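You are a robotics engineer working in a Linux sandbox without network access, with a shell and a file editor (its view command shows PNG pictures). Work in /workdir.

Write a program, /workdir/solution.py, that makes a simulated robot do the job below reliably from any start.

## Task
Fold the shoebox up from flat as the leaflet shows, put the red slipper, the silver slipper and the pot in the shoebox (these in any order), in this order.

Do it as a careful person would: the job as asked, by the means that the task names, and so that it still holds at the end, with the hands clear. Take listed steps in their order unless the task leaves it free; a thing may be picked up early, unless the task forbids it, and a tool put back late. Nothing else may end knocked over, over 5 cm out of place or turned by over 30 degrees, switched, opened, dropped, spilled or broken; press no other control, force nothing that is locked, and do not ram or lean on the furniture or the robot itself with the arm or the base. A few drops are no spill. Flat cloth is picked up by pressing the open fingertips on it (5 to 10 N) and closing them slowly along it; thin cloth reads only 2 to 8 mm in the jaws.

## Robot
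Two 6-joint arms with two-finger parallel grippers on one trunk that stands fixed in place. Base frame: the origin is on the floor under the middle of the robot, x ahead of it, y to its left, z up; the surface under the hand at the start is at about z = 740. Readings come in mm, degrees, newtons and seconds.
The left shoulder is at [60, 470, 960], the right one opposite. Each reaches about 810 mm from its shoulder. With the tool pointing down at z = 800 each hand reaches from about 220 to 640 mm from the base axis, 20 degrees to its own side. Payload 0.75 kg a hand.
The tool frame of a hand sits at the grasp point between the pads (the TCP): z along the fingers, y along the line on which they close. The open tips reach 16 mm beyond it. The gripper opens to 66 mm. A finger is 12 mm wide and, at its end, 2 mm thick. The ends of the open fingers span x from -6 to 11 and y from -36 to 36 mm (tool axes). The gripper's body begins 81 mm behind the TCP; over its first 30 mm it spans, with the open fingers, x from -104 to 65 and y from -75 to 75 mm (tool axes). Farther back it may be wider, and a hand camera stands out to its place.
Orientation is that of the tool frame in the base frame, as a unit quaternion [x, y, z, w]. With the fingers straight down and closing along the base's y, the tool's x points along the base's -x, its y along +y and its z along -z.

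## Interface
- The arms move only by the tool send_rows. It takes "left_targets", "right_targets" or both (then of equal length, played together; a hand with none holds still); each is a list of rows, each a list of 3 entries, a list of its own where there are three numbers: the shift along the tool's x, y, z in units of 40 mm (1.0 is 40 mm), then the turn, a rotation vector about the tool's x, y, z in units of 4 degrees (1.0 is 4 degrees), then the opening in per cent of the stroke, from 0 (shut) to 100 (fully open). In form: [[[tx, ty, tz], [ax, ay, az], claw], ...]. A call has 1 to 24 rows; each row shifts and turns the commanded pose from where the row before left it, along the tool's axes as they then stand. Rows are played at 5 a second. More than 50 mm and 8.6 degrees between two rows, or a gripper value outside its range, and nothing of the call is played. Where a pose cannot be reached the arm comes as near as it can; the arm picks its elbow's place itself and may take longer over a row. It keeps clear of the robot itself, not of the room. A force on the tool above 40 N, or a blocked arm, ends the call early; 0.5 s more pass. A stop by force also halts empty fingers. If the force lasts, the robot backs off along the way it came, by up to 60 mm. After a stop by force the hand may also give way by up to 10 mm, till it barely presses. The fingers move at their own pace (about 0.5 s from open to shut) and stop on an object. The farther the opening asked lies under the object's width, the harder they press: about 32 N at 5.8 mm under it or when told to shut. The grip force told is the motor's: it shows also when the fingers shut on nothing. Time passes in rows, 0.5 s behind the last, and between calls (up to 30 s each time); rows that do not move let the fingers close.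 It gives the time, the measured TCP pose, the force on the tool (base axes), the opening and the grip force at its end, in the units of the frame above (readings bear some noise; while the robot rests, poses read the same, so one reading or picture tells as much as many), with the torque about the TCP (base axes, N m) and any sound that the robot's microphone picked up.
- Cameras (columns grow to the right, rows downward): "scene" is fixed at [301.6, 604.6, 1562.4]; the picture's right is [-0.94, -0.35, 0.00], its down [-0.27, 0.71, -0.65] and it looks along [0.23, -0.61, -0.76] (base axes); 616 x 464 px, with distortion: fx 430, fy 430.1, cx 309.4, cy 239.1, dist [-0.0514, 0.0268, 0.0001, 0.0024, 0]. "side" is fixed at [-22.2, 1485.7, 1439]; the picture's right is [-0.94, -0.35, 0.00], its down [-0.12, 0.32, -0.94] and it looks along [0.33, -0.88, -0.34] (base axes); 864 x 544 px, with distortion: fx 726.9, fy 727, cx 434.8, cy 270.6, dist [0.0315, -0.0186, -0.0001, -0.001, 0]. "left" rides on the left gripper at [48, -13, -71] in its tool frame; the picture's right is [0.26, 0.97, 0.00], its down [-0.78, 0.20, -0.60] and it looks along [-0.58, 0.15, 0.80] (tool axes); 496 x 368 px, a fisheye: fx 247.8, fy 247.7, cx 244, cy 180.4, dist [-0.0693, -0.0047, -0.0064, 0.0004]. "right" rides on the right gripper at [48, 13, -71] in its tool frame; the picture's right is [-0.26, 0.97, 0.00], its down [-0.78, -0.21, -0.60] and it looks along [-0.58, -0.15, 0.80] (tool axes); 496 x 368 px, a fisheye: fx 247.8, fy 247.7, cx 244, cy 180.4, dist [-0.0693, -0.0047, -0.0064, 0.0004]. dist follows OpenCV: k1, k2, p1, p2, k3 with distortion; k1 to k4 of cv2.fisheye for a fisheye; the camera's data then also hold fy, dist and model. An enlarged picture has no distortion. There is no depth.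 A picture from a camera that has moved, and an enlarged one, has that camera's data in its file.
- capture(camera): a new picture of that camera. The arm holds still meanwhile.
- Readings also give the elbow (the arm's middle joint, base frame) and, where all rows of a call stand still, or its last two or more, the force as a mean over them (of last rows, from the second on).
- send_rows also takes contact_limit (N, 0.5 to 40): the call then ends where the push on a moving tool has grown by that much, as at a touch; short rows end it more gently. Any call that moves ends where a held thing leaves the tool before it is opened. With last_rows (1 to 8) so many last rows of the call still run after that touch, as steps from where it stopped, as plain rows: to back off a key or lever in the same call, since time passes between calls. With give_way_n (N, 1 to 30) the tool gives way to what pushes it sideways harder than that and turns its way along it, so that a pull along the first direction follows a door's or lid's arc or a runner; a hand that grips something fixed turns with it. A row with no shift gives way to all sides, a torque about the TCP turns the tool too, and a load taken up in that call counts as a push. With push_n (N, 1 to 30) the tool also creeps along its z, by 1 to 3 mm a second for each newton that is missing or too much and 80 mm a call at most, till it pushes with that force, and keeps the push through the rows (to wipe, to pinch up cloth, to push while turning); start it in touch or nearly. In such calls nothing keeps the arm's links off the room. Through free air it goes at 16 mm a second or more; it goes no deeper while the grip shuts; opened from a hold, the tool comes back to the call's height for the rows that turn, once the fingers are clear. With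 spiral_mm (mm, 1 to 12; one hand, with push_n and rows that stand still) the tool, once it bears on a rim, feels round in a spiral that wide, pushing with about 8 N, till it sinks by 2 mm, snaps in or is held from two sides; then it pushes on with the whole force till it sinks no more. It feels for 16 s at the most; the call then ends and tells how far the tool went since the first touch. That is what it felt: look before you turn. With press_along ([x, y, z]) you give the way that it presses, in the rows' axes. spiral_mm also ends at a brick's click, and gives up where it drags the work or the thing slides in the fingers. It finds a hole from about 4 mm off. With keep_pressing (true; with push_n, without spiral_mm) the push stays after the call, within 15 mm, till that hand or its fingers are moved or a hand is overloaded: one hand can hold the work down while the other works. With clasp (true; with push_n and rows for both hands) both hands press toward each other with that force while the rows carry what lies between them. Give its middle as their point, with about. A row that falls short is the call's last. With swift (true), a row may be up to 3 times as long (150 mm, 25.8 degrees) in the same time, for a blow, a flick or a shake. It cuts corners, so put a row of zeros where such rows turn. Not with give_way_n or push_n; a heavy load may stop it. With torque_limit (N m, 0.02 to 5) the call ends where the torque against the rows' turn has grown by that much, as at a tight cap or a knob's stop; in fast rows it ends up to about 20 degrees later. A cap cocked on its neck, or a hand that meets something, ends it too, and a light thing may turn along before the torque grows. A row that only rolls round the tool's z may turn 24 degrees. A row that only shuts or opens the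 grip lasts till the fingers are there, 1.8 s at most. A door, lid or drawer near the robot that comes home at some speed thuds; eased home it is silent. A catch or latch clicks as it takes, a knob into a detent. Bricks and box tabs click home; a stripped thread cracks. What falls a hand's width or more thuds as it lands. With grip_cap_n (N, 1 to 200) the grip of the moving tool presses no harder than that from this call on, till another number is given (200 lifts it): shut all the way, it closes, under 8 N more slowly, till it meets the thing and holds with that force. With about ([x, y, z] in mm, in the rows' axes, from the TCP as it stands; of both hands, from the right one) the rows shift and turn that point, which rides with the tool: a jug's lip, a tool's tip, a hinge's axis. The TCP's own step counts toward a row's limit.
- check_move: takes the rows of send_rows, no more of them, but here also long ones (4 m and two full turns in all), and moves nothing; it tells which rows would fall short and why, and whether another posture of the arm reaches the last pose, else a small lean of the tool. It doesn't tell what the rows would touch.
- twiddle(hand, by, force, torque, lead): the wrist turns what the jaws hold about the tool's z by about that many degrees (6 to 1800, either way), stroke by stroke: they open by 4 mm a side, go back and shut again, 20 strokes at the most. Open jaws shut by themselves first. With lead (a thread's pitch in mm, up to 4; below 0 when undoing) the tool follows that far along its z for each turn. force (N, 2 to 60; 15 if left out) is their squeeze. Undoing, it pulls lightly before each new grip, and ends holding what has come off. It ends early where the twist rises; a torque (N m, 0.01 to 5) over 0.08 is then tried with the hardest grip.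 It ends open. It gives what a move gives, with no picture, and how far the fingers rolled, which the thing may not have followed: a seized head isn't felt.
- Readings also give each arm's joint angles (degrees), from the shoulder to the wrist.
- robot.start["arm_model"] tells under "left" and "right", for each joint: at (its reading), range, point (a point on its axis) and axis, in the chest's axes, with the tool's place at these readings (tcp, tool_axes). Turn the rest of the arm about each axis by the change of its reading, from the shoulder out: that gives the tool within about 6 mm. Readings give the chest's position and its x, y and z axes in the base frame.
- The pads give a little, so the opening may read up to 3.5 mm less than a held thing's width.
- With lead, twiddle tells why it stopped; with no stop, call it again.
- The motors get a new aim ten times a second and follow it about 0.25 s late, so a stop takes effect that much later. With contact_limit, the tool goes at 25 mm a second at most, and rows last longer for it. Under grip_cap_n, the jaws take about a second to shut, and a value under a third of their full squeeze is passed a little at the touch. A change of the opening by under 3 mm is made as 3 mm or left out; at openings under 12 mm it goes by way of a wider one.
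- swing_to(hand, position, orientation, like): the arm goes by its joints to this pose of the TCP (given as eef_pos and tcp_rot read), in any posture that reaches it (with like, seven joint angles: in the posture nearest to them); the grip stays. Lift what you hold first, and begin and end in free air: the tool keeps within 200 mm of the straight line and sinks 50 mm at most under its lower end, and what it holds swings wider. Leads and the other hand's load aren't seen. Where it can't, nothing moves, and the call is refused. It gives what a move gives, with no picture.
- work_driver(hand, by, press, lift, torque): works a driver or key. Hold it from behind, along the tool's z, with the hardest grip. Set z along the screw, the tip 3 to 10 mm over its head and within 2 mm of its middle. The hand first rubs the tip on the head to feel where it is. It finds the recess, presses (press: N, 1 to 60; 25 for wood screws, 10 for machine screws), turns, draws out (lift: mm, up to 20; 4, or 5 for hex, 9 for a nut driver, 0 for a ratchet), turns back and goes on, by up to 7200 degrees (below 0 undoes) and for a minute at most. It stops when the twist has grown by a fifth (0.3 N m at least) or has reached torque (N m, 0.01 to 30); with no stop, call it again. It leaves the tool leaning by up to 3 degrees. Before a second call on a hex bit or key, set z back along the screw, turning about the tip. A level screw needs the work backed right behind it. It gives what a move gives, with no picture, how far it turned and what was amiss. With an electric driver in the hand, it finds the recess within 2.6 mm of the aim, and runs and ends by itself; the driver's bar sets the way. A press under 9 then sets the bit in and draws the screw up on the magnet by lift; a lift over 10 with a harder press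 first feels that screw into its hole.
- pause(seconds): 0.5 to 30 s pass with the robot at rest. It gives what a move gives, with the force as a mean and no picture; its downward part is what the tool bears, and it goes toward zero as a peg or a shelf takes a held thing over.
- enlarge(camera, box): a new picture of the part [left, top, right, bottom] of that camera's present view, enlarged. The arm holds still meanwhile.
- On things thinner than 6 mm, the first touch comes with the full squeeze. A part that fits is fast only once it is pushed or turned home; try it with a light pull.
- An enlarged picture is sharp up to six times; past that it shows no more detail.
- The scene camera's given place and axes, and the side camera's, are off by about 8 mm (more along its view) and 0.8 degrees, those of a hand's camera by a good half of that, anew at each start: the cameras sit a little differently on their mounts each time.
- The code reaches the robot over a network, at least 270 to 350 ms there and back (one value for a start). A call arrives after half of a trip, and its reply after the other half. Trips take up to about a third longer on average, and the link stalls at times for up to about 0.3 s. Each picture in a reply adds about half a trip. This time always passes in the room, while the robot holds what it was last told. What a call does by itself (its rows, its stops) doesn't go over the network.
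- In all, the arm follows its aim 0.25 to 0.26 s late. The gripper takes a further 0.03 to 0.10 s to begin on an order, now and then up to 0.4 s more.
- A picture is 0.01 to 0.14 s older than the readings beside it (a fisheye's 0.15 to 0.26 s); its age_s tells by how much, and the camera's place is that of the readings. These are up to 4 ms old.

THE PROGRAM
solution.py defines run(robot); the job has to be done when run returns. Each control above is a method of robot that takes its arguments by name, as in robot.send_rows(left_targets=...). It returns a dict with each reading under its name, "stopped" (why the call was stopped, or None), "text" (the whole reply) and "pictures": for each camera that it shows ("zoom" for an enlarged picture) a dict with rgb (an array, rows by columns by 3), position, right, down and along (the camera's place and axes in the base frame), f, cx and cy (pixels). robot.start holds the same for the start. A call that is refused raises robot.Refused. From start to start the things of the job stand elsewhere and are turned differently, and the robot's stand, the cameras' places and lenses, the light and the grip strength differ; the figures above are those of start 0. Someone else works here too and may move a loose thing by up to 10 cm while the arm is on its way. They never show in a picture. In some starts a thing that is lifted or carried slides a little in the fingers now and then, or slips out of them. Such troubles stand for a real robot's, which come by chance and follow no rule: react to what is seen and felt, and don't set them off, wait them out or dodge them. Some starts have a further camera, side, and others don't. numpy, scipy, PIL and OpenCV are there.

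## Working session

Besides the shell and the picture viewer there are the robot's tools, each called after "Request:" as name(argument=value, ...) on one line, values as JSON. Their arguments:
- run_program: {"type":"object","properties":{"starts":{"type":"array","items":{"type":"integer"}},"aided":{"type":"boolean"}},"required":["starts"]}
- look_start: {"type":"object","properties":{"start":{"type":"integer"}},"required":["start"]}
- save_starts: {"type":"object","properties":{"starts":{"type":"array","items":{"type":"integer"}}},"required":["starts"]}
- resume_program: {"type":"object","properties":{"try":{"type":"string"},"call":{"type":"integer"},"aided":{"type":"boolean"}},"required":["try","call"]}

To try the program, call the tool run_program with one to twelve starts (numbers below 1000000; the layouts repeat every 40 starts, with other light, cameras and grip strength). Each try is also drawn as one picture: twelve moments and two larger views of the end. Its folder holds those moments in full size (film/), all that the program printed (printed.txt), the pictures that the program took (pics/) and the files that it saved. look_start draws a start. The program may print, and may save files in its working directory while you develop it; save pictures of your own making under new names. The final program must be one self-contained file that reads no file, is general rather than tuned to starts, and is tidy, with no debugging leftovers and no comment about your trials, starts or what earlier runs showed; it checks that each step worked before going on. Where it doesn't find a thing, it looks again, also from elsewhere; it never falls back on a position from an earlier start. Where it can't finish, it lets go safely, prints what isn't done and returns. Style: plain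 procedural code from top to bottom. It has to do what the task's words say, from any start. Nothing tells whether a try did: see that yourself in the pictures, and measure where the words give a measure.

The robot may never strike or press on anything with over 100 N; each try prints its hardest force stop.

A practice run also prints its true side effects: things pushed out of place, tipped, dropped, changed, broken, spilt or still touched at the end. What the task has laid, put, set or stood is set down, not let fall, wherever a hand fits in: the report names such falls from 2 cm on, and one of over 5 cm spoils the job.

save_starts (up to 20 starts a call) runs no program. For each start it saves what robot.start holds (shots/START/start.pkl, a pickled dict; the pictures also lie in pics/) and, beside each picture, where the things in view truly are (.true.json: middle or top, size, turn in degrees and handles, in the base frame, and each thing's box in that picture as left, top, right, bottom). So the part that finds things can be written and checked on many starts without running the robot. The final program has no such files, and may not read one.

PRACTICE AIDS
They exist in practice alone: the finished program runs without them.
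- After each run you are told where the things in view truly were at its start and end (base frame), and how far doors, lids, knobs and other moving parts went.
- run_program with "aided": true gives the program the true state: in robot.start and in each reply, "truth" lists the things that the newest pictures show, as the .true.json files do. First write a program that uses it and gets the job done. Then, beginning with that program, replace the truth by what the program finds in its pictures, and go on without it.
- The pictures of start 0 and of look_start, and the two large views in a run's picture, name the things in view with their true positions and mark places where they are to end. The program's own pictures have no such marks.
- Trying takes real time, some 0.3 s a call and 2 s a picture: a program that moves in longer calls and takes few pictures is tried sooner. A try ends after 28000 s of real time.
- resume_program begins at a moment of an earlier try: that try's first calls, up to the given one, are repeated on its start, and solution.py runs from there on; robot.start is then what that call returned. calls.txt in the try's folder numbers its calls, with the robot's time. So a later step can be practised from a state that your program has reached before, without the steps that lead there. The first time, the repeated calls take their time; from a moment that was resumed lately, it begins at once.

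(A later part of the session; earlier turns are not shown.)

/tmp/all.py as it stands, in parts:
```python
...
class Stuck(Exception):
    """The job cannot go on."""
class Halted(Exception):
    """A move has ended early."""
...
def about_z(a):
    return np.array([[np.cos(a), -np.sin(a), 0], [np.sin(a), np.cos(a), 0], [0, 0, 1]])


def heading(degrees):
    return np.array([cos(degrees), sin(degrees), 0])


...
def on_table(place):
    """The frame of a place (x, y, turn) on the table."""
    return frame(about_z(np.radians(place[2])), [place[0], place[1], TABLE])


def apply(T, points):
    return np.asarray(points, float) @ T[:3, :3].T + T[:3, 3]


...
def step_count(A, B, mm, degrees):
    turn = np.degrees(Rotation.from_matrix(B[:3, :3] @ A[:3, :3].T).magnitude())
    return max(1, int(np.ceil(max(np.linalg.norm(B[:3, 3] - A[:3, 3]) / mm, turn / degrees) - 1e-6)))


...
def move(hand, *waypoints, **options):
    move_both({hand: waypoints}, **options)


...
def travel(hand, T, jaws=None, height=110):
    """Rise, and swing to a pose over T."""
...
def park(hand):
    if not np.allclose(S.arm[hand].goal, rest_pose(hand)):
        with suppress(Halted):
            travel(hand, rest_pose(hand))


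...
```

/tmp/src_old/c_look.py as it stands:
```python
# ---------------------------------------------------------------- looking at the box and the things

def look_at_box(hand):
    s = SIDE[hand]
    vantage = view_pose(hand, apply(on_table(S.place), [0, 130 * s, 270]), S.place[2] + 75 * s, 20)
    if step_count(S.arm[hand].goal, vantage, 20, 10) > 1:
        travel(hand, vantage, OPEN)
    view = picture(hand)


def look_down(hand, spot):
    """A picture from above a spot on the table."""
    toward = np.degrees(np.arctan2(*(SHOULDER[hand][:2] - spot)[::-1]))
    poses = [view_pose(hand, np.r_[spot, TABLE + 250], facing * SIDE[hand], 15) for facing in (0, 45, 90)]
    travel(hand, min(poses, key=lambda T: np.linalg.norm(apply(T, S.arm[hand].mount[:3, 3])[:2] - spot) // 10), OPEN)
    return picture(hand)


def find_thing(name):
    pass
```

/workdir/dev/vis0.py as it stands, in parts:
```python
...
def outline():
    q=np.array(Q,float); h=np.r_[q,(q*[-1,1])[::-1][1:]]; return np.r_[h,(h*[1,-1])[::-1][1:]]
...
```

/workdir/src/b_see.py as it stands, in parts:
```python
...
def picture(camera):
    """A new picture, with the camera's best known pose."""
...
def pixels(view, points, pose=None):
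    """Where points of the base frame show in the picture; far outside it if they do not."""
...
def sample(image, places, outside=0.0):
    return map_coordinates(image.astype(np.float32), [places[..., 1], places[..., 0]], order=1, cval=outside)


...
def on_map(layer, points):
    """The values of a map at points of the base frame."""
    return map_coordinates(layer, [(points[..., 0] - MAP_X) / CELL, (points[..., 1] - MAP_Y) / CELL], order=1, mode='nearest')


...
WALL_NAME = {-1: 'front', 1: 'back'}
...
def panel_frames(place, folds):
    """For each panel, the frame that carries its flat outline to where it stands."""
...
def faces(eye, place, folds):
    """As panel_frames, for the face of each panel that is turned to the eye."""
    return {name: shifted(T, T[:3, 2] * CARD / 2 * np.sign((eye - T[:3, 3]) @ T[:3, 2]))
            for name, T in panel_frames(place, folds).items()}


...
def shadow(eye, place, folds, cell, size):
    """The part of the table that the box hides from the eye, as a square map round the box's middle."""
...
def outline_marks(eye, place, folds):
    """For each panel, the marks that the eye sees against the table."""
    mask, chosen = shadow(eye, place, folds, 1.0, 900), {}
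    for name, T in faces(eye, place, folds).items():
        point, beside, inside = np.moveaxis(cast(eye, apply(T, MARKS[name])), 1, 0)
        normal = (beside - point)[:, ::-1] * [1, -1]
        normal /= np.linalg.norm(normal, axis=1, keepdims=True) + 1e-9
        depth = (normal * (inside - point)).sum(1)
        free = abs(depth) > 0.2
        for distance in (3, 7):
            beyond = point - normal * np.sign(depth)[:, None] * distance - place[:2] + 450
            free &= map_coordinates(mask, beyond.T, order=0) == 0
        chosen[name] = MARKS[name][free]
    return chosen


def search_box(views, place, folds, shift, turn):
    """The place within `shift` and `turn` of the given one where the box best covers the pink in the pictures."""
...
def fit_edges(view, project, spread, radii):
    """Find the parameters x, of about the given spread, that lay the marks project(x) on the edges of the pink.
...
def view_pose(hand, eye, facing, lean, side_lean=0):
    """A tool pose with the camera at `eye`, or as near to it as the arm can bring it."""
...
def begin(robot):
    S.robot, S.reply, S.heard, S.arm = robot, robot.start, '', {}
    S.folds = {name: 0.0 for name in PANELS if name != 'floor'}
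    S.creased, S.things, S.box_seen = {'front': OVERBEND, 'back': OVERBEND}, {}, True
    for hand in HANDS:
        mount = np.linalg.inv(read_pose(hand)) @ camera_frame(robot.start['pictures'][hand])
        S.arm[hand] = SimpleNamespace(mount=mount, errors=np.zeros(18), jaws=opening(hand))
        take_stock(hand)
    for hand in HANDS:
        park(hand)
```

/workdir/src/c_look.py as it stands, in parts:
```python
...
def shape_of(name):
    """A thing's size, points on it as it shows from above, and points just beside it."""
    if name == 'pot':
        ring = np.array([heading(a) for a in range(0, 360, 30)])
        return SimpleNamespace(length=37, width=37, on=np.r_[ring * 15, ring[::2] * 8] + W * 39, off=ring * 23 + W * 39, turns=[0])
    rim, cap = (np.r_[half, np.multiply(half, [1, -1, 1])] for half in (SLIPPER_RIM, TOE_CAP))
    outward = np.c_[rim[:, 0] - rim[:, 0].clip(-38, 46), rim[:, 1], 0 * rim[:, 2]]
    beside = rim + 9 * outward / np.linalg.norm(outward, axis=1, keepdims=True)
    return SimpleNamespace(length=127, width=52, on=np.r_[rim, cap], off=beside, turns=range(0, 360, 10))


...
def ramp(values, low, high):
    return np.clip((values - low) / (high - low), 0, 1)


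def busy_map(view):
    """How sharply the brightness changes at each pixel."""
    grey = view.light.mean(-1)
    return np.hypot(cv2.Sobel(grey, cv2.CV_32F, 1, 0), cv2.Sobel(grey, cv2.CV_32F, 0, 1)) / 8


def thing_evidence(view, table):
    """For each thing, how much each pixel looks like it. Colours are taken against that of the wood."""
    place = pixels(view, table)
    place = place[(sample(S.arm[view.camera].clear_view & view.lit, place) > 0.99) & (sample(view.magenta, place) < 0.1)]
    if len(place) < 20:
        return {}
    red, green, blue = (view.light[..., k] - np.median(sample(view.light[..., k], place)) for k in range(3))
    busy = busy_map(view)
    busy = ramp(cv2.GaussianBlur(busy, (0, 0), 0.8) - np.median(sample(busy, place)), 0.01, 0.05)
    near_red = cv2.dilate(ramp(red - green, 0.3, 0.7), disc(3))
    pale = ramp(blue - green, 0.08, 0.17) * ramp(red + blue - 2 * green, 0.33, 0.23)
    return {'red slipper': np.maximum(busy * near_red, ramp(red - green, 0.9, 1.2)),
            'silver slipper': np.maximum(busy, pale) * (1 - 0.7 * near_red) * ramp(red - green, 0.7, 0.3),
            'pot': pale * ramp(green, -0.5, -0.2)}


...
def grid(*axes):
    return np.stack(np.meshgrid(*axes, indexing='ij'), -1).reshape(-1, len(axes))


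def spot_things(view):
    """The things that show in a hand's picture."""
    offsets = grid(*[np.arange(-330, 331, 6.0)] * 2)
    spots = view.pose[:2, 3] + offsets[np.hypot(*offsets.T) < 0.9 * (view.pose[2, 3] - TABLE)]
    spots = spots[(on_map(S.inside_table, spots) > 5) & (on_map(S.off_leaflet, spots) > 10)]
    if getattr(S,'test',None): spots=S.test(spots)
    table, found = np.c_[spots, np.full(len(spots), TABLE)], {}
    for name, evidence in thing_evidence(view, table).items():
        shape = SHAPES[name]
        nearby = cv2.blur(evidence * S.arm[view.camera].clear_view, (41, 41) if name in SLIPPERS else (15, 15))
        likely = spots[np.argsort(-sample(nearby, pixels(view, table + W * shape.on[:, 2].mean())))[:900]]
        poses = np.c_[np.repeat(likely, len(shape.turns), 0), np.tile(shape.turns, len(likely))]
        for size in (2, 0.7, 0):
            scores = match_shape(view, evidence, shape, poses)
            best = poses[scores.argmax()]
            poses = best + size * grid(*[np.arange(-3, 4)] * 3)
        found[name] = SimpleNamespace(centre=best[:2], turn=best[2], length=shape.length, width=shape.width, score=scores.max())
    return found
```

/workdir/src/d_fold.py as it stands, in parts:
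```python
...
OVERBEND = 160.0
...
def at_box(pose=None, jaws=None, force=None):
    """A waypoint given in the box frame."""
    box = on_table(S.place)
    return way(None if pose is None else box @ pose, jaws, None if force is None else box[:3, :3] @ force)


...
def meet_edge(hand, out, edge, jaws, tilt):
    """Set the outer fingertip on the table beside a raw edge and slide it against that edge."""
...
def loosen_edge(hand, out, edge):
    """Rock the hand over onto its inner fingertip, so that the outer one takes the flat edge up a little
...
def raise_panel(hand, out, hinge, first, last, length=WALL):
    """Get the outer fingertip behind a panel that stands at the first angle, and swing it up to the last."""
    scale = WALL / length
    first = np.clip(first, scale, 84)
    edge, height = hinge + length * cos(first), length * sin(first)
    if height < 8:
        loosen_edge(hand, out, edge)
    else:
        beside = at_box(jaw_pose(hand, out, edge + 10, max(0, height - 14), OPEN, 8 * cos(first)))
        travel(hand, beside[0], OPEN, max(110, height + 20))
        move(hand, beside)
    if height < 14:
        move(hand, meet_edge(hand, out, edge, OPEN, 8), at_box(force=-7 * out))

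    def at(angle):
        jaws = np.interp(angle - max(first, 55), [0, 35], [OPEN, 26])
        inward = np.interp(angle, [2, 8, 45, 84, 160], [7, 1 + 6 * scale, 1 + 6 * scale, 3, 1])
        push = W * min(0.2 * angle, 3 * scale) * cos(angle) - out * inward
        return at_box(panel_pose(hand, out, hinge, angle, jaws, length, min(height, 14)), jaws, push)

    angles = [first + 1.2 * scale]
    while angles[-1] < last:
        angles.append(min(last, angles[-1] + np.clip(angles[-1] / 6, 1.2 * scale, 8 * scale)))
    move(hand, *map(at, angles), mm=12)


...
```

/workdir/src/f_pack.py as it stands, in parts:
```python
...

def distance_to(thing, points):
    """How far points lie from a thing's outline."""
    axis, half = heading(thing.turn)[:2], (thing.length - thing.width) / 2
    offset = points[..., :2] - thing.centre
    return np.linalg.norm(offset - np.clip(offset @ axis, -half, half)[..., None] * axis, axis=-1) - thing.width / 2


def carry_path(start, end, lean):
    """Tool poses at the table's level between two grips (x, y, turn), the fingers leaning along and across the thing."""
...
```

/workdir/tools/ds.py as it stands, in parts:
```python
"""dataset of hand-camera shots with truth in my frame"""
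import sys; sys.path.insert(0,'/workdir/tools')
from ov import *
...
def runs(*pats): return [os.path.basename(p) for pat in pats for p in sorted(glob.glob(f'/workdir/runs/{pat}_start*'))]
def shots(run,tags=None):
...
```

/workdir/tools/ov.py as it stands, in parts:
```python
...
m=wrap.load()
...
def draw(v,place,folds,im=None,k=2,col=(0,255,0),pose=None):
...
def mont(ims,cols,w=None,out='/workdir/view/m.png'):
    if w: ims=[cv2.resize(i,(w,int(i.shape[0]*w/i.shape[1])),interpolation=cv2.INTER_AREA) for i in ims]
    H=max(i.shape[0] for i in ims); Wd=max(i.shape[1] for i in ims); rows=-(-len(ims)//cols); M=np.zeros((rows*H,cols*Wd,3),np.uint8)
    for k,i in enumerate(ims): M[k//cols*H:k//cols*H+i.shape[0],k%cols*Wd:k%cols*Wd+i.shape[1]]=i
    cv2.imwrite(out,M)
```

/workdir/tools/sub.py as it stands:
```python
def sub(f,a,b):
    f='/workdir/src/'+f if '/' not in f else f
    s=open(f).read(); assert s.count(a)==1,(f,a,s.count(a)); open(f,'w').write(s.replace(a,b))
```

View /workdir/view/m.png

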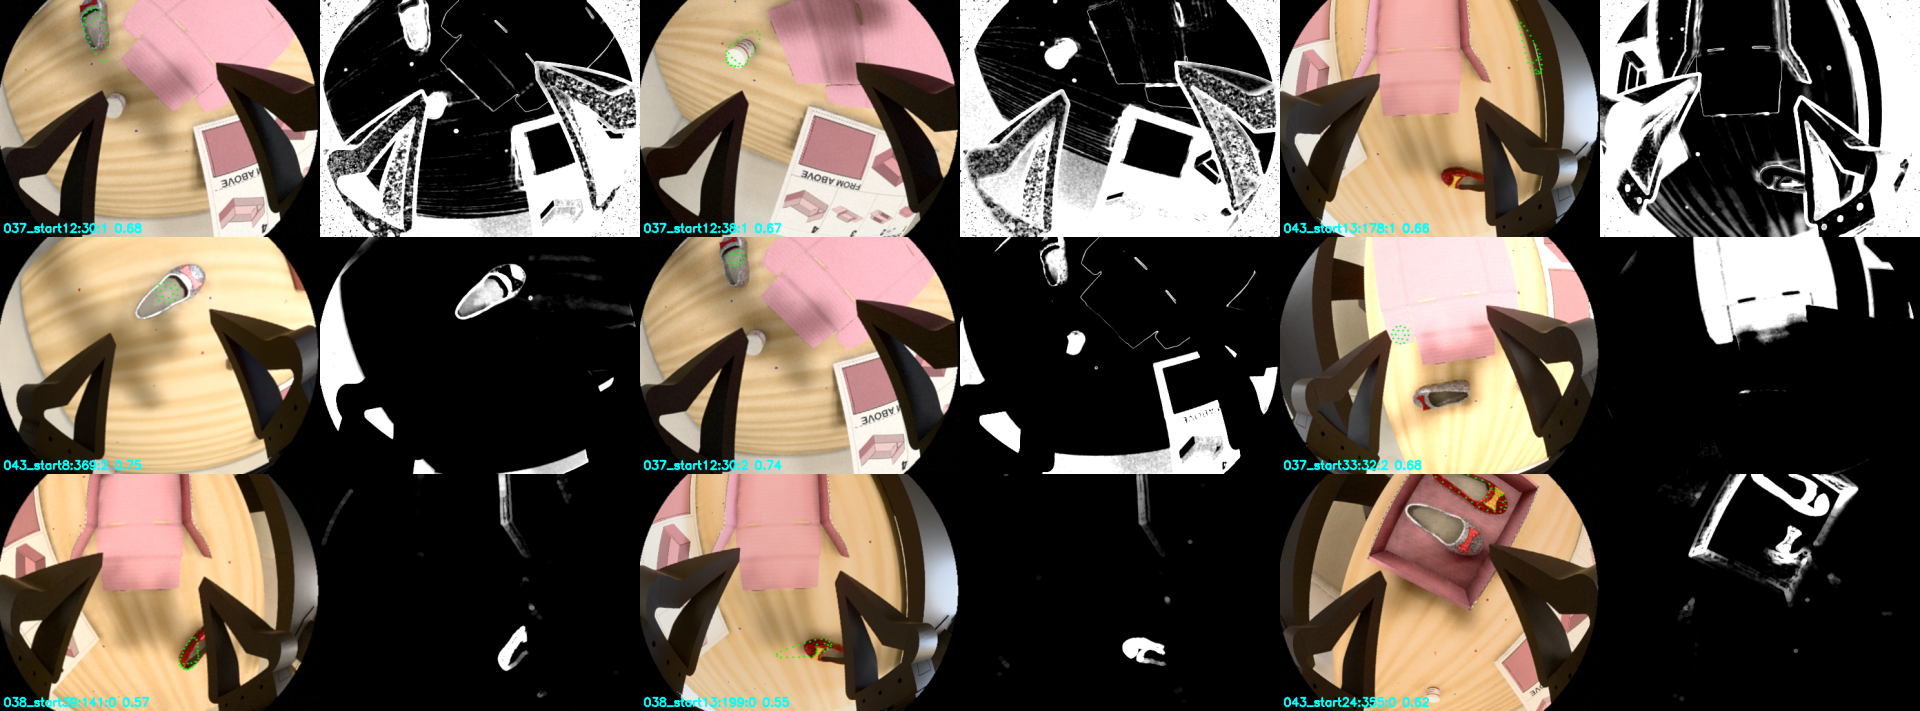

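```bash
cd /workdir; python3 - <<'E'
import sys; sys.path.insert(0,'/workdir/tools')
from sub import sub
sub('c_look.py',"ramp(red + blue - 2 * green, 0.33, 0.23)","ramp(np.maximum(red + blue - 2 * green - 0.15, view.magenta), 0.18, 0.08)")
sub('c_look.py',"    if getattr(S,'test',None): spots=S.test(spots)\n","")
sub('c_look.py',"off=ring * 23 + W * 39, turns=[0])","off=ring * 23 + W * 39, turns=[0], full=1.0)")
sub('c_look.py',"turns=range(0, 360, 10))","turns=range(0, 360, 10), full=0.85)")
sub('c_look.py',"""A thing's size, points on it as it shows from above, and points just beside it.""","""A thing's size, points on it as it shows from above, points just beside it, and the score of a full match.""")
sub('c_look.py','''        found[name] = SimpleNamespace(centre=best[:2], turn=best[2], length=shape.length, width=shape.width, score=scores.max())
    return found
''','''        found[name] = SimpleNamespace(centre=best[:2], turn=best[2], length=shape.length, width=shape.width, score=scores.max() / shape.full)
    return {name: thing for name, thing in found.items() if thing.score > 0.62 and not any(
        other.score > thing.score and min(distance_to(other, thing.centre), distance_to(thing, other.centre)) < 5 for other in found.values())}


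def distance_to(thing, points):
    """How far points lie from a thing's outline."""
    axis, half = heading(thing.turn)[:2], (thing.length - thing.width) / 2
    offset = points[..., :2] - thing.centre
    return np.linalg.norm(offset - np.clip(offset @ axis, -half, half)[..., None] * axis, axis=-1) - thing.width / 2


def look_down(spot):
    """A picture from above a spot on the table, taken by the hand on that side."""
    hand = 'left' if spot[1] > 0 else 'right'
    poses = [view_pose(hand, np.r_[spot, TABLE + 250], facing * SIDE[hand], 15) for facing in (0, 45, 90)]
    park(OTHER[hand])
    travel(hand, min(poses, key=lambda T: np.linalg.norm(apply(T, S.arm[hand].mount[:3, 3])[:2] - spot) // 10), OPEN)
    return picture(hand)


def find_thing(name, glimpses=()):
    """Look for a thing where it was last seen or glimpsed, and then all over the table, till it shows straight below."""
    glimpsed = sorted((things[name] for things in glimpses if name in things), key=lambda thing: -thing.score)
    spots = [S.things[name].centre] if name in S.things else [thing.centre for thing in glimpsed]
    tour = grid(np.arange(250.0, 600, 110), np.arange(-600.0, 601, 150))
    tour = tour[(on_map(S.inside_table, tour) > 0) & (on_map(S.off_leaflet, tour) > 40)]
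    spots += sorted(tour, key=lambda spot: np.linalg.norm(spot - (spots[0] if spots else S.place[:2])))
    visited = []
    while spots:
        spot = spots.pop(0)
        if all(np.linalg.norm(spot - other) > 30 for other in visited):
            visited.append(spot)
            thing = spot_things(look_down(spot)).get(name)
            if thing and np.linalg.norm(thing.centre - spot) < 40:
                S.things[name] = thing
                return thing
            if thing:
                spots.insert(0, thing.centre)
    raise Stuck(f'the {name} is not to be seen')


# ---------------------------------------------------------------- looking at the box

# Where a hand looks at its own end of the box from, given as for the calibration.
VANTAGES = ((0, 140, 280, 75, 20, 0), (-110, 150, 250, 75, 20, 15), (90, 190, 260, 75, 25, -15))


def picture_of_box(hand, vantage):
    u, v, height, facing, lean, side_lean = vantage
    s = SIDE[hand]
    pose = view_pose(hand, apply(on_table(S.place), [u, v * s, height]), S.place[2] + facing * s, lean, side_lean * s)
    if step_count(S.arm[hand].goal, pose, 20, 10) > 1:
        travel(hand, pose, OPEN)
    view = picture(hand)
    view.lit = view.lit & (S.arm[hand].clear_view > 0)
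    return view


def with_angles(part, angles):
    """The folds with a part at these angles: a panel's one, or an end's outer wall and the bend at its top."""
    if len(angles) == 1:
        return {**S.folds, part: angles[0]}
    return {**S.folds, part: angles[0], part.replace('outer', 'top'): angles[1] / 2, part.replace('outer', 'inner'): angles[1] / 2}


def scan_part(views, part):
    """Set a part to the angles at which the box best covers the pink, and its raised edges lie on sharp lines."""
    cell, size, evidence = 1.5, 400, []
    table = np.c_[S.place[:2] + (grid(*[np.arange(size)] * 2) - size // 2) * cell, np.full(size * size, TABLE)]
    for view in views:
        pink = sample(np.clip((view.magenta - 0.05) / 0.1, -1, 1) * view.lit, pixels(view, table)) * (on_map(S.off_leaflet, table) > 0)
        sharp = (ramp(cv2.GaussianBlur(busy_map(view), (0, 0), 1.2), 0.02, 0.09) - 0.3) * S.arm[view.camera].clear_view
        evidence.append((view, pink.reshape(size, size) * cell ** 2, sharp))
    edged = part.replace('outer', 'inner')

    def agreement(angles):
        folds = with_angles(part, angles)
        marks = apply(panel_frames(S.place, folds)[edged], MARKS[edged][:, 0])
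        marks = marks[marks[:, 2] > TABLE + 25]
        return sum((pink * shadow(view.pose[:3, 3], S.place, folds, cell, size)).sum() + 20 * sample(sharp, pixels(view, marks)).sum()
                   for view, pink, sharp in evidence)

    if 'outer' in part:
        choices = grid(np.arange(0, 121, 7.5), np.arange(0, 181, 20))
    else:
        choices = grid(np.arange(-45 if 'ear' in part else 0, 131, 3))
    for step in (3, 1, 0):
        best = max(choices, key=agreement)
        choices = np.clip(best + step * grid(*([np.arange(-2, 3), np.arange(-4, 5, 2)][:len(best)])), -50 * ('ear' in part), 180)
    S.folds = with_angles(part, best)


def fit_box(view):
    """Fit the box's place and its standing walls and ears to its outline. Gives the share of the outline that fits."""
    hand, eye = view.camera, view.pose[:3, 3]
    free = [name for name in ('front', 'back', f'{hand} front ear', f'{hand} back ear') if abs(S.folds[name]) > 20]
    spread = np.r_[8, 8, 3, np.full(len(free), 0.7 if S.folds[f'{hand} outer'] > 75 else 3)]
    chosen = outline_marks(eye, S.place, S.folds)

    def state(x):
        return S.place + x[:3], {**S.folds, **{name: S.folds[name] + change for name, change in zip(free, x[3:])}}

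    def project(x):
        return pixels(view, np.concatenate([apply(T, chosen[name]) for name, T in faces(eye, *state(x)).items()]))

    x, _, visible, matched = fit_edges(view, project, spread, (10, 7, 5, 3, 3))
    S.place, S.folds = state(x)
    return matched.sum() / max(40, visible.sum())
''')
sub('f_pack.py','''def distance_to(thing, points):
    """How far points lie from a thing's outline."""
    axis, half = heading(thing.turn)[:2], (thing.length - thing.width) / 2
    offset = points[..., :2] - thing.centre
    return np.linalg.norm(offset - np.clip(offset @ axis, -half, half)[..., None] * axis, axis=-1) - thing.width / 2


''','')
E
cat > /tmp/t4.py <<'E'
import sys; sys.path.insert(0,'/workdir/tools')
from ds import *
import time
rng=np.random.default_rng(0); S=m.S
for run in runs(*sys.argv[1:]):
    if run=='043_start2': continue
    E=[];Q=[]
    for v,d in shots(run,('picture_of',)):
        h=v.camera; v.lit=v.lit&(S.arm[h].clear_view>0)
        S.folds=dict(d['myfolds']); S.place=d['myplace']+rng.normal(0,1,3)*[3,3,1]
        q=m.fit_box(v); e=S.place-d['myplace']; e[:2]=m.about_z(np.radians(-S.place[2]))[:2,:2]@e[:2]
        df=[S.folds[k]-d['myfolds'][k] for k in ('front','back',h+' front ear',h+' back ear')]
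        E.append(np.r_[e,df]); Q.append(q)
        if abs(e).max()>2.5 or q<.7 or abs(np.array(df)).max()>4: print('   ',d['n'],h,e,np.array(df),round(q,2),{k[-9:]:round(x) for k,x in d['myfolds'].items() if abs(x)>2 and not k.startswith(m.OTHER[h])})
    if E: E=np.array(E); print(run,len(E),'mean',E.mean(0),'sd',E.std(0),'q',np.round(np.percentile(Q,[0,50]),2).tolist())
E
(python3 /tmp/t4.py 043 > /tmp/o1 & python3 /tmp/t4.py 038 >/tmp/o2; wait); cat /tmp/o1 /tmp/o2 | cut -c1-200 | head -70
```

```text
043_start13 20 mean [-0.1 -0.2 -0.2  0.1 -0.3 -0.1 -0.7] sd [0.4 0.7 0.1 0.2 0.2 0.3 0.7] q [0.78, 0.96]
043_start24 20 mean [ 0.3 -0.1 -0.  -0.  -0.4 -0.2 -0.8] sd [0.4 0.5 0.2 0.2 0.3 0.4 0.8] q [0.89, 0.95]
    273 right [-0.3  3.5  0.1] [ 0.1 -0.1  0.   0. ] 0.73 {'front': 90, 'front ear': 81, 'back': 90, ' back ear': 80}
043_start8 21 mean [ 0.2  0.4 -0.1 -0.  -0.1 -0.2 -0.6] sd [0.7 1.1 0.2 0.1 0.2 0.4 0.6] q [0.73, 0.94]
038_start13 37 mean [ 0.  -0.  -0.2  0.1 -0.4 -0.1 -0.4] sd [0.4 0.5 0.2 0.1 0.2 0.2 0.7] q [0.74, 0.92]
038_start2 34 mean [ 0.6  0.  -0.2 -0.1 -0.3 -0.  -0.5] sd [0.4 0.5 0.2 0.2 0.3 0.2 0.7] q [0.72, 0.93]
038_start24 28 mean [ 0.3  0.3 -0.1  0.1 -0.3 -0.1 -0.5] sd [0.5 0.6 0.2 0.2 0.3 0.3 0.7] q [0.74, 0.92]
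    193 left [ 0.4 -2.5  0.1] [ 0.4  0.1 -0.   0. ] 0.74 {'front': 88, 'front ear': 80, 'back': 88, ' back ear': 80}
038_start39 33 mean [ 0.7  0.1 -0.   0.1 -0.5 -0.1 -0.4] sd [0.6 0.7 0.2 0.2 0.3 0.4 0.7] q [0.74, 0.9]
```

```bash
cd /workdir; cat > /tmp/t5.py <<'E'
import sys; sys.path.insert(0,'/workdir/tools')
from ds import *
import time
rng=np.random.default_rng(0); S=m.S; T=[]
list(shots('038_start39',('none',)))
for run in runs(*sys.argv[1:]):
    if run=='043_start2': continue
    E={}; seen=set()
    if run.endswith('39'): list(shots('038_start39',('none',)))
    for v,d in shots(run,('picture_of',)):
        h=v.camera; v.lit=v.lit&(S.arm[h].clear_view>0); F=d['myfolds']
        key=(h,tuple(round(x/5) for k,x in F.items() if not k.startswith(m.OTHER[h])))
        if key in seen: continue
        seen.add(key)
        for part in ('front','back',h+' front ear',h+' back ear',h+' outer'):
            if 'ear' in part and (F[part.split()[1]]<60 or F[h+' outer']>20): continue
            if 'outer' in part and F[h+' back ear']<60: continue
            if part in('front','back') and F[h+' front ear']>20: continue
            S.folds=dict(F); S.place=d['myplace']+rng.normal(0,1,3)*[2,2,.5]
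            t0=time.time(); m.scan_part([v],part); T.append(time.time()-t0)
            tr=[F[part]]; es=[S.folds[part]]
            if 'outer' in part: tr.append(F[h+' top']+F[h+' inner']); es.append(2*S.folds[h+' top'])
            E.setdefault(part.split()[-1].replace('front','wall').replace('back','wall'),[]).append('/'.join(f'{a:.0f}' for a in tr)+'>'+'/'.join(f'{a:.0f}' for a in es))
    for k in E: print(run,k,' '.join(E[k]))
print(np.mean(T),np.max(T))
E
(python3 /tmp/t5.py 043 > /tmp/o1 & python3 /tmp/t5.py 038 039 040 041 042 >/tmp/o2; wait); cat /tmp/o1 /tmp/o2 | cut -c1-260 | head -70
cat > /tmp/v.py <<'E'
import sys; sys.path.insert(0,'/workdir/tools')
from ds import *
ims=[];S=m.S
for run,n in (('043_start8',273),('038_start39',193)):
  for v,d in shots(run,('picture_of',)):
    if d['n']==n: print(d['myfolds']); ims.append(draw(v,d['myplace'],d['myfolds'],k=3)[:750,300:1200])
mont(ims,2)
E
python3 /tmp/v.py
```

```text
043_start13 wall 0>2 0>58 0>5 88>87 0>0 88>88 18>24 88>87 18>15 88>85 89>88 88>84 89>89 87>86 89>85 89>89
043_start13 ear -35>-44 -35>-33 -35>-39 -35>-33 -35>-39 -35>-40 80>82 -34>-28 -35>-40 -35>-40 80>80 -34>-41 80>84 80>80 -34>-37 -34>-38 81>81 -34>-35 81>84 79>77 80>82 80>82
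043_start13 outer 0/0>0/0 0/1>0/0 90/179>88/70 0/0>0/0 90/179>92/168
043_start24 wall 0>0 0>0 0>10 88>82 0>4 88>87 88>88 88>89 88>87 87>85 88>90 89>86
043_start24 ear -35>-33 -35>-36 -33>-30 -35>-41 80>82 -35>-36 -33>-39 -35>-43 80>82 -34>-41 80>79 80>83 -33>-37 -35>-38 80>74 -35>-35 80>82 80>81 80>81 80>84
043_start24 outer 0/0>6/2 0/1>0/6 90/179>84/180 0/0>0/4 90/179>78/104
043_start8 wall 0>13 0>65 0>48 89>87 0>2 88>84 17>28 88>88 17>6 88>88 88>88 88>87 89>85 88>80
043_start8 ear -35>-31 -35>-36 -35>-27 -35>-35 -34>-36 -35>-43 81>83 -35>-35 -34>-37 -35>-37 81>78 79>78 81>85 -34>-32 81>81 80>84 80>81 79>80
043_start8 outer 0/0>0/0 0/1>0/0 90/179>90/68 0/0>0/2 90/179>92/166
0.2109207067734156 0.5246469974517822
038_start13 wall 0>1 0>0 0>4 88>86 0>51 88>86 17>24 88>86 17>15 88>85 18>24 87>88 18>2 87>83 88>91 87>85 88>87 87>84 88>90 89>88
038_start13 ear -35>-46 -35>-33 -35>-40 -35>-34 -35>-25 -35>-30 -34>-38 -35>-41 80>80 -34>-39 -34>-34 -35>-29 80>84 80>81 -34>-34 -35>-41 81>82 -34>-32 81>79 79>78
038_start13 outer 0/0>3/0 0/1>0/0 51/100>52/38 51/103>54/102
038_start2 wall 0>1 -0>56 0>59 88>87 0>55 87>85 0>0 87>81 16>12 87>87 16>14 87>87 88>88 87>85 88>85 87>85 89>91 88>90
038_start2 ear -34>-31 -34>-37 -34>-34 -34>-44 -34>-40 -35>-35 -34>-35 -35>-31 -34>-34 82>83 -34>-39 82>82 81>80 -34>-34 -33>-33 80>85 -32>-48 80>81 79>74 81>81 80>83 81>81 80>79
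038_start2 outer 0/0>0/2 0/1>6/4 51/98>52/38 50/72>50/74 51/104>52/98 51/106>46/110 0/1>2/8 52/107>48/118 0/1>0/0
038_start24 wall 0>0 0>0 0>52 88>85 0>3 88>89 88>88 88>89 89>86 87>85 88>86 89>90
038_start24 ear -35>-40 -35>-45 -35>-38 -35>-33 81>84 -35>-35 -35>-40 -35>-40 80>81 -34>-40 80>82 80>80 -34>-36 -33>-34 80>83 -33>-39 80>80 80>77 80>77 80>82 80>84 80>82
038_start24 outer 0/1>0/0 0/1>0/4 0/40>2/42 0/41>0/40 51/98>52/106 51/102>52/102
038_start39 wall 0>55 0>62 0>0 88>88 0>0 88>81 88>92 88>83 88>87 87>86 88>89 88>85
038_start39 ear -35>-41 -35>-42 -34>-39 -35>-34 81>80 -34>-39 -34>-38 -35>-41 80>84 80>78 -34>-36 -34>-36 81>85 -34>-31 81>83 79>79
038_start39 outer 0/1>0/0 0/1>0/0 51/100>52/98 51/102>52/98
039_start39 outer 52/113>52/104 0/0>0/0 51/106>50/106
039_start39 ear 80>78 79>81
041_start39 outer 87/3>98/0 1/0>0/6 88/2>101/150
041_start39 ear 80>84 79>81
042_start39 outer 90/179>84/180 1/0>6/2 90/179>85/158
042_start39 ear 80>81 79>81
0.19629784842222436 0.548520565032959
{'front': 89.7, 'left front ear': 80.6, 'right front ear': 80.6, 'back': 90.0, 'left back ear': 79.0, 'right back ear': 79.7, 'left outer': 0.7, 'left top': 0.5, 'left inner': -0.1, 'right outer': 0.1, 'right top': 0.8, 'right inner': -0.0}
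{'front': 88.4, 'left front ear': 80.5, 'right front ear': -34.2, 'back': 88.4, 'left back ear': 79.8, 'right back ear': -34.5, 'left outer': 0.0, 'left top': 0.8, 'left inner': -0.0, 'right outer': 0.1, 'right top': 1.0, 'right inner': -0.0}
```

View /workdir/view/m.png

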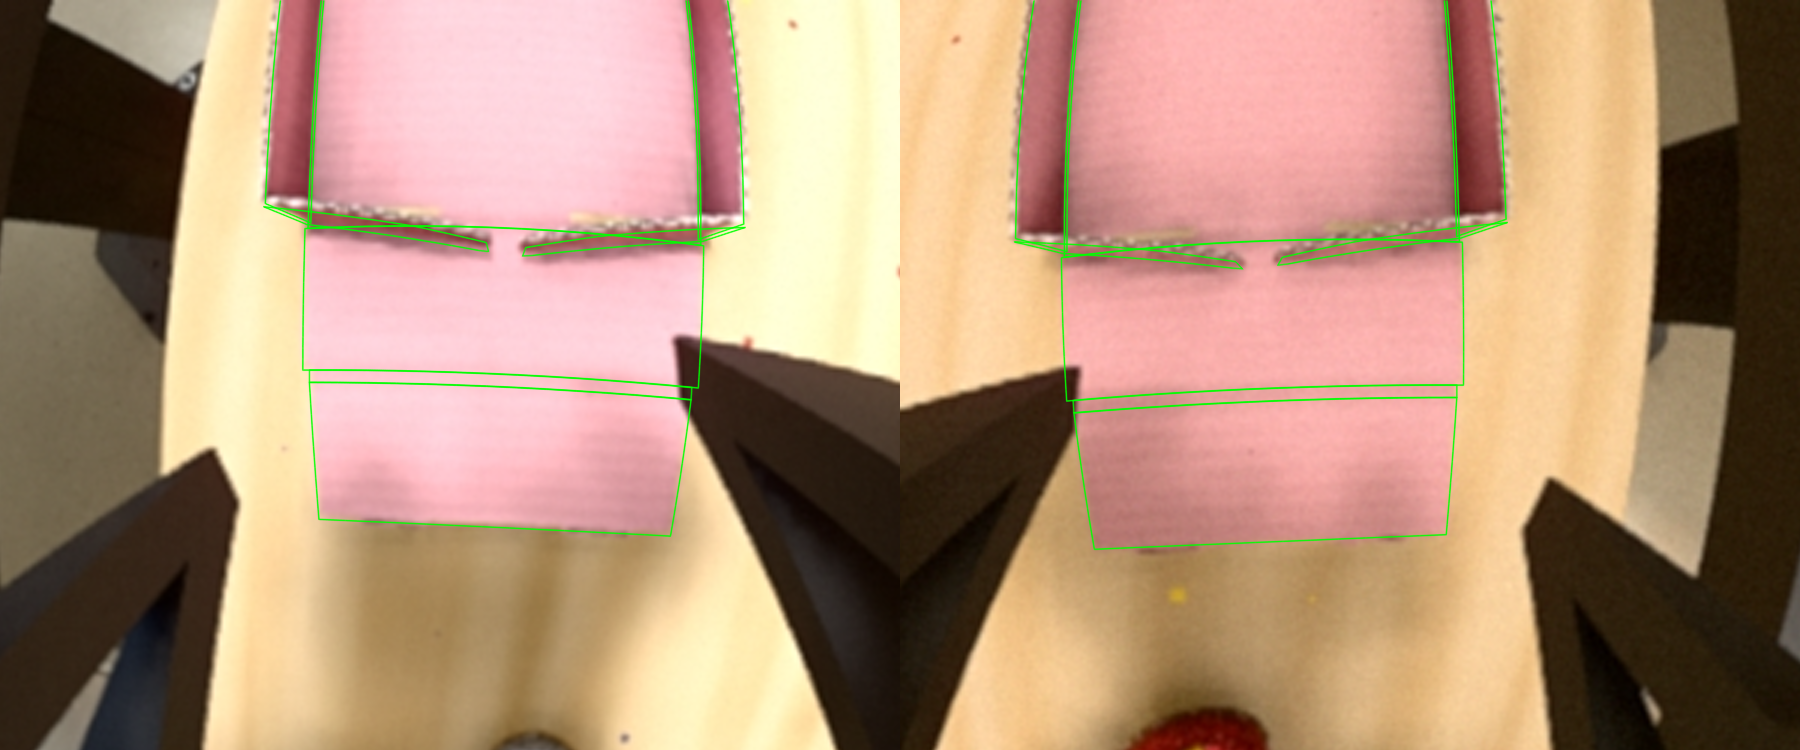

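```bash
cd /workdir; cat > /tmp/v.py <<'E'
import sys; sys.path.insert(0,'/workdir/tools')
from ds import *
ims=[];S=m.S; fe=m.fit_edges; K={}
def spy(view,project,*a):
    r=fe(view,project,*a); K['p']=project(r[0])[:,0]; K['r']=r; return r
m.fit_edges=spy
for run,n in (('043_start8',273),('043_start24',None)):
  for v,d in shots(run,('picture_of',)):
    if d['n']==n or (n is None and d['myfolds'][v.camera+' outer']>80):
        v.lit=v.lit&(S.arm[v.camera].clear_view>0)
        for off in ([0,0,0],[0,6,0],[0,-6,0],[0,-10,0],[4,4,2]):
            S.folds=dict(d['myfolds']); S.place=d['myplace']+off; q=m.fit_box(v); print(off,S.place-d['myplace'],round(q,2),np.sqrt(np.diag(K['r'][1]))[:3].round(2).tolist())
        im=cv2.resize(v.lens['rgb'][...,::-1].copy(),None,fx=3,fy=3,interpolation=cv2.INTER_CUBIC)
        for p,vis,ok in zip(K['p'],*K['r'][2:]): cv2.circle(im,tuple(np.round((p+.5)*3-.5).astype(int)),3,(0,200,0) if ok else (255,0,0) if vis else (0,0,0),-1)
        ims.append(im[:650,300:1200]); break
mont(ims,2)
E
python3 /tmp/v.py
```

```text
[0, 0, 0] [-0.1  2.3 -0. ] 0.8 [0.45, 0.27, 0.16]
[0, 6, 0] [-0.6  3.7  0.1] 0.71 [0.49, 0.28, 0.17]
[0, -6, 0] [-0.2  1.9  0. ] 0.85 [0.42, 0.25, 0.15]
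[0, -10, 0] [-0.1  0.8  0. ] 0.92 [0.44, 0.23, 0.16]
[4, 4, 2] [-0.7  3.6  0.1] 0.72 [0.49, 0.28, 0.17]
[0, 0, 0] [ 0.7  0.9 -0.2] 0.9 [0.32, 0.16, 0.17]
[0, 6, 0] [ 0.7  1.  -0.2] 0.91 [0.32, 0.16, 0.17]
[0, -6, 0] [ 0.7  1.  -0.2] 0.92 [0.32, 0.16, 0.17]
[0, -10, 0] [ 0.7  1.  -0.2] 0.95 [0.32, 0.16, 0.17]
[4, 4, 2] [ 0.7  0.9 -0.2] 0.92 [0.32, 0.16, 0.17]
```

View /workdir/view/m.png

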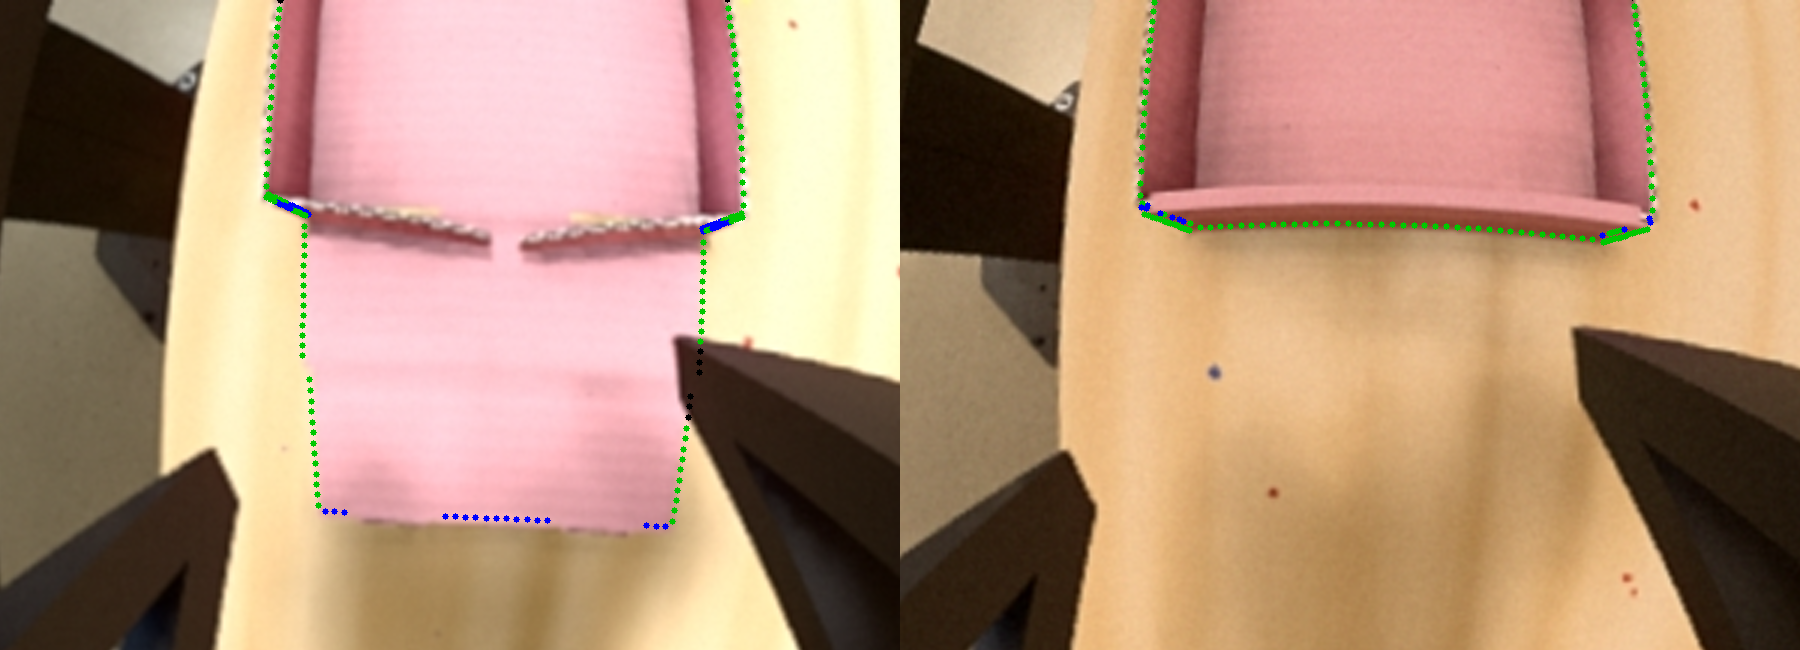

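```bash
cd /workdir; python3 - <<'E'
import sys; sys.path.insert(0,'/workdir/tools')
from sub import sub
sub('b_see.py','''        normal /= np.linalg.norm(normal, axis=1, keepdims=True) + 1e-9
        depth = (normal * (inside - point)).sum(1)
        free = abs(depth) > 0.2
''','''        length = np.linalg.norm(normal, axis=1)
        normal /= length[:, None] + 1e-9
        depth = (normal * (inside - point)).sum(1)
        free = (abs(depth) > 0.2) & (length > 0.7)
''')
sub('b_see.py',"S.creased, S.things, S.box_seen = {'front': OVERBEND, 'back': OVERBEND}, {}, True","S.creased, S.things, S.box_seen, S.doubt = {'front': OVERBEND, 'back': OVERBEND}, {}, True, None")
s=open('src/c_look.py').read()
a=s.index('def with_angles'); b=s.index('def scan_part')
s=s[:a]+'''def with_angles(part, angles):
    """The folds with a part at these angles: a wall's or an ear's one, or an end's outer wall and the bend at its top."""
    folds = {**S.folds, part: angles[0]}
    if part in WALL_NAME.values():
        folds.update({f'{hand} {part} ear': np.interp(angles[0], [60, 85], [0, -35]) for hand in HANDS})
    if 'outer' in part:
        folds.update({part.replace('outer', name): angles[1] / 2 for name in ('top', 'inner')})
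    return folds


'''+s[b:]
s=s.replace('''    S.folds = with_angles(part, best)
''','''    if 'outer' in part and best[0] > 70 and (best[1] > 130 or S.heard.count('click') >= 2):
        best = 90, 180
    S.folds = with_angles(part, best)
''')
s+='''

def read_box(views, part):
    """Find the angles of the part in doubt and the box's place by turns. Gives the share of the outline that fits."""
    for _ in range(2):
        if part:
            scan_part(views, part)
        share = fit_box(views[0])
    return share


def look_at_box(hand):
    """Find where the box lies and how the part in doubt stands. If that is not as expected, look from two more sides."""
    part = S.doubt if S.doubt and not S.doubt.startswith(OTHER[hand]) else None
    expected = dict(S.folds)
    for shift, turn in ((0, 0) if part else (50, 12), (130, 30), (130, 30), (400, 60), (50, 12)):
        views, before, S.folds = [picture_of_box(hand, VANTAGES[0])], S.place, dict(expected)
        if shift:
            wider = [picture('scene'), picture_of_box(hand, VANTAGES[1])] if shift > 200 else []
            S.place = search_box(views + wider, S.place, S.folds, shift, turn)[0]
        share = read_box(views, part)
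        if part and (share < 0.75 or max(abs(S.folds[name] - expected[name]) for name in expected) > 15):
            share = read_box(views + [picture_of_box(hand, vantage) for vantage in VANTAGES[1:]], part)
        if share > 0.65 and np.linalg.norm((S.place - before) * [1, 1, 3]) < 45:
            S.doubt, S.box_seen = None if part else S.doubt, True
            return
        if share < 0.4:
            S.place = before
    S.folds = expected
    raise Halted('the shoebox is not to be made out')
'''
open('src/c_look.py','w').write(s)
sub('d_fold.py','''    first = np.clip(first, scale, 84)
    edge, height = hinge + length * cos(first), length * sin(first)
    if height < 8:
        loosen_edge(hand, out, edge)
    else:
''','''    flat = length * sin(first) < 20
    first = scale if flat else min(first, 84)
    edge, height = hinge + length * cos(first), length * sin(first)
    if flat:
        loosen_edge(hand, out, edge)
        move(hand, meet_edge(hand, out, edge, OPEN, 8), at_box(force=-7 * out))
    else:
''')
sub('d_fold.py','''    if height < 14:
        move(hand, meet_edge(hand, out, edge, OPEN, 8), at_box(force=-7 * out))
''','')
E
(python3 /tmp/t4.py 043 > /tmp/o1 & python3 /tmp/t4.py 038 >/tmp/o2; wait); cat /tmp/o1 /tmp/o2 | cut -c1-200 | head -70
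```

```text
043_start13 20 mean [-0.1 -0.2 -0.2  0.1 -0.3 -0.2 -0.7] sd [0.4 0.5 0.1 0.1 0.2 0.3 0.7] q [0.95, 0.98]
043_start24 20 mean [ 0.3 -0.1 -0.  -0.  -0.4 -0.2 -0.8] sd [0.4 0.4 0.2 0.2 0.3 0.5 0.8] q [0.93, 0.99]
043_start8 21 mean [ 0.2  0.3 -0.  -0.  -0.1 -0.2 -0.6] sd [0.7 0.6 0.2 0.1 0.2 0.4 0.6] q [0.91, 1.0]
038_start13 37 mean [ 0.1 -0.2 -0.2  0.  -0.4 -0.1 -0.4] sd [0.5 0.4 0.2 0.1 0.2 0.3 0.6] q [0.85, 0.98]
038_start2 34 mean [ 0.5 -0.1 -0.2 -0.1 -0.4 -0.1 -0.6] sd [0.4 0.5 0.2 0.2 0.3 0.2 0.7] q [0.87, 1.0]
038_start24 28 mean [ 0.3  0.  -0.1  0.1 -0.4 -0.1 -0.5] sd [0.5 0.4 0.2 0.2 0.3 0.3 0.7] q [0.83, 0.99]
038_start39 33 mean [ 0.8  0.  -0.   0.1 -0.5 -0.1 -0.4] sd [0.6 0.5 0.2 0.2 0.3 0.4 0.6] q [0.79, 0.97]
```

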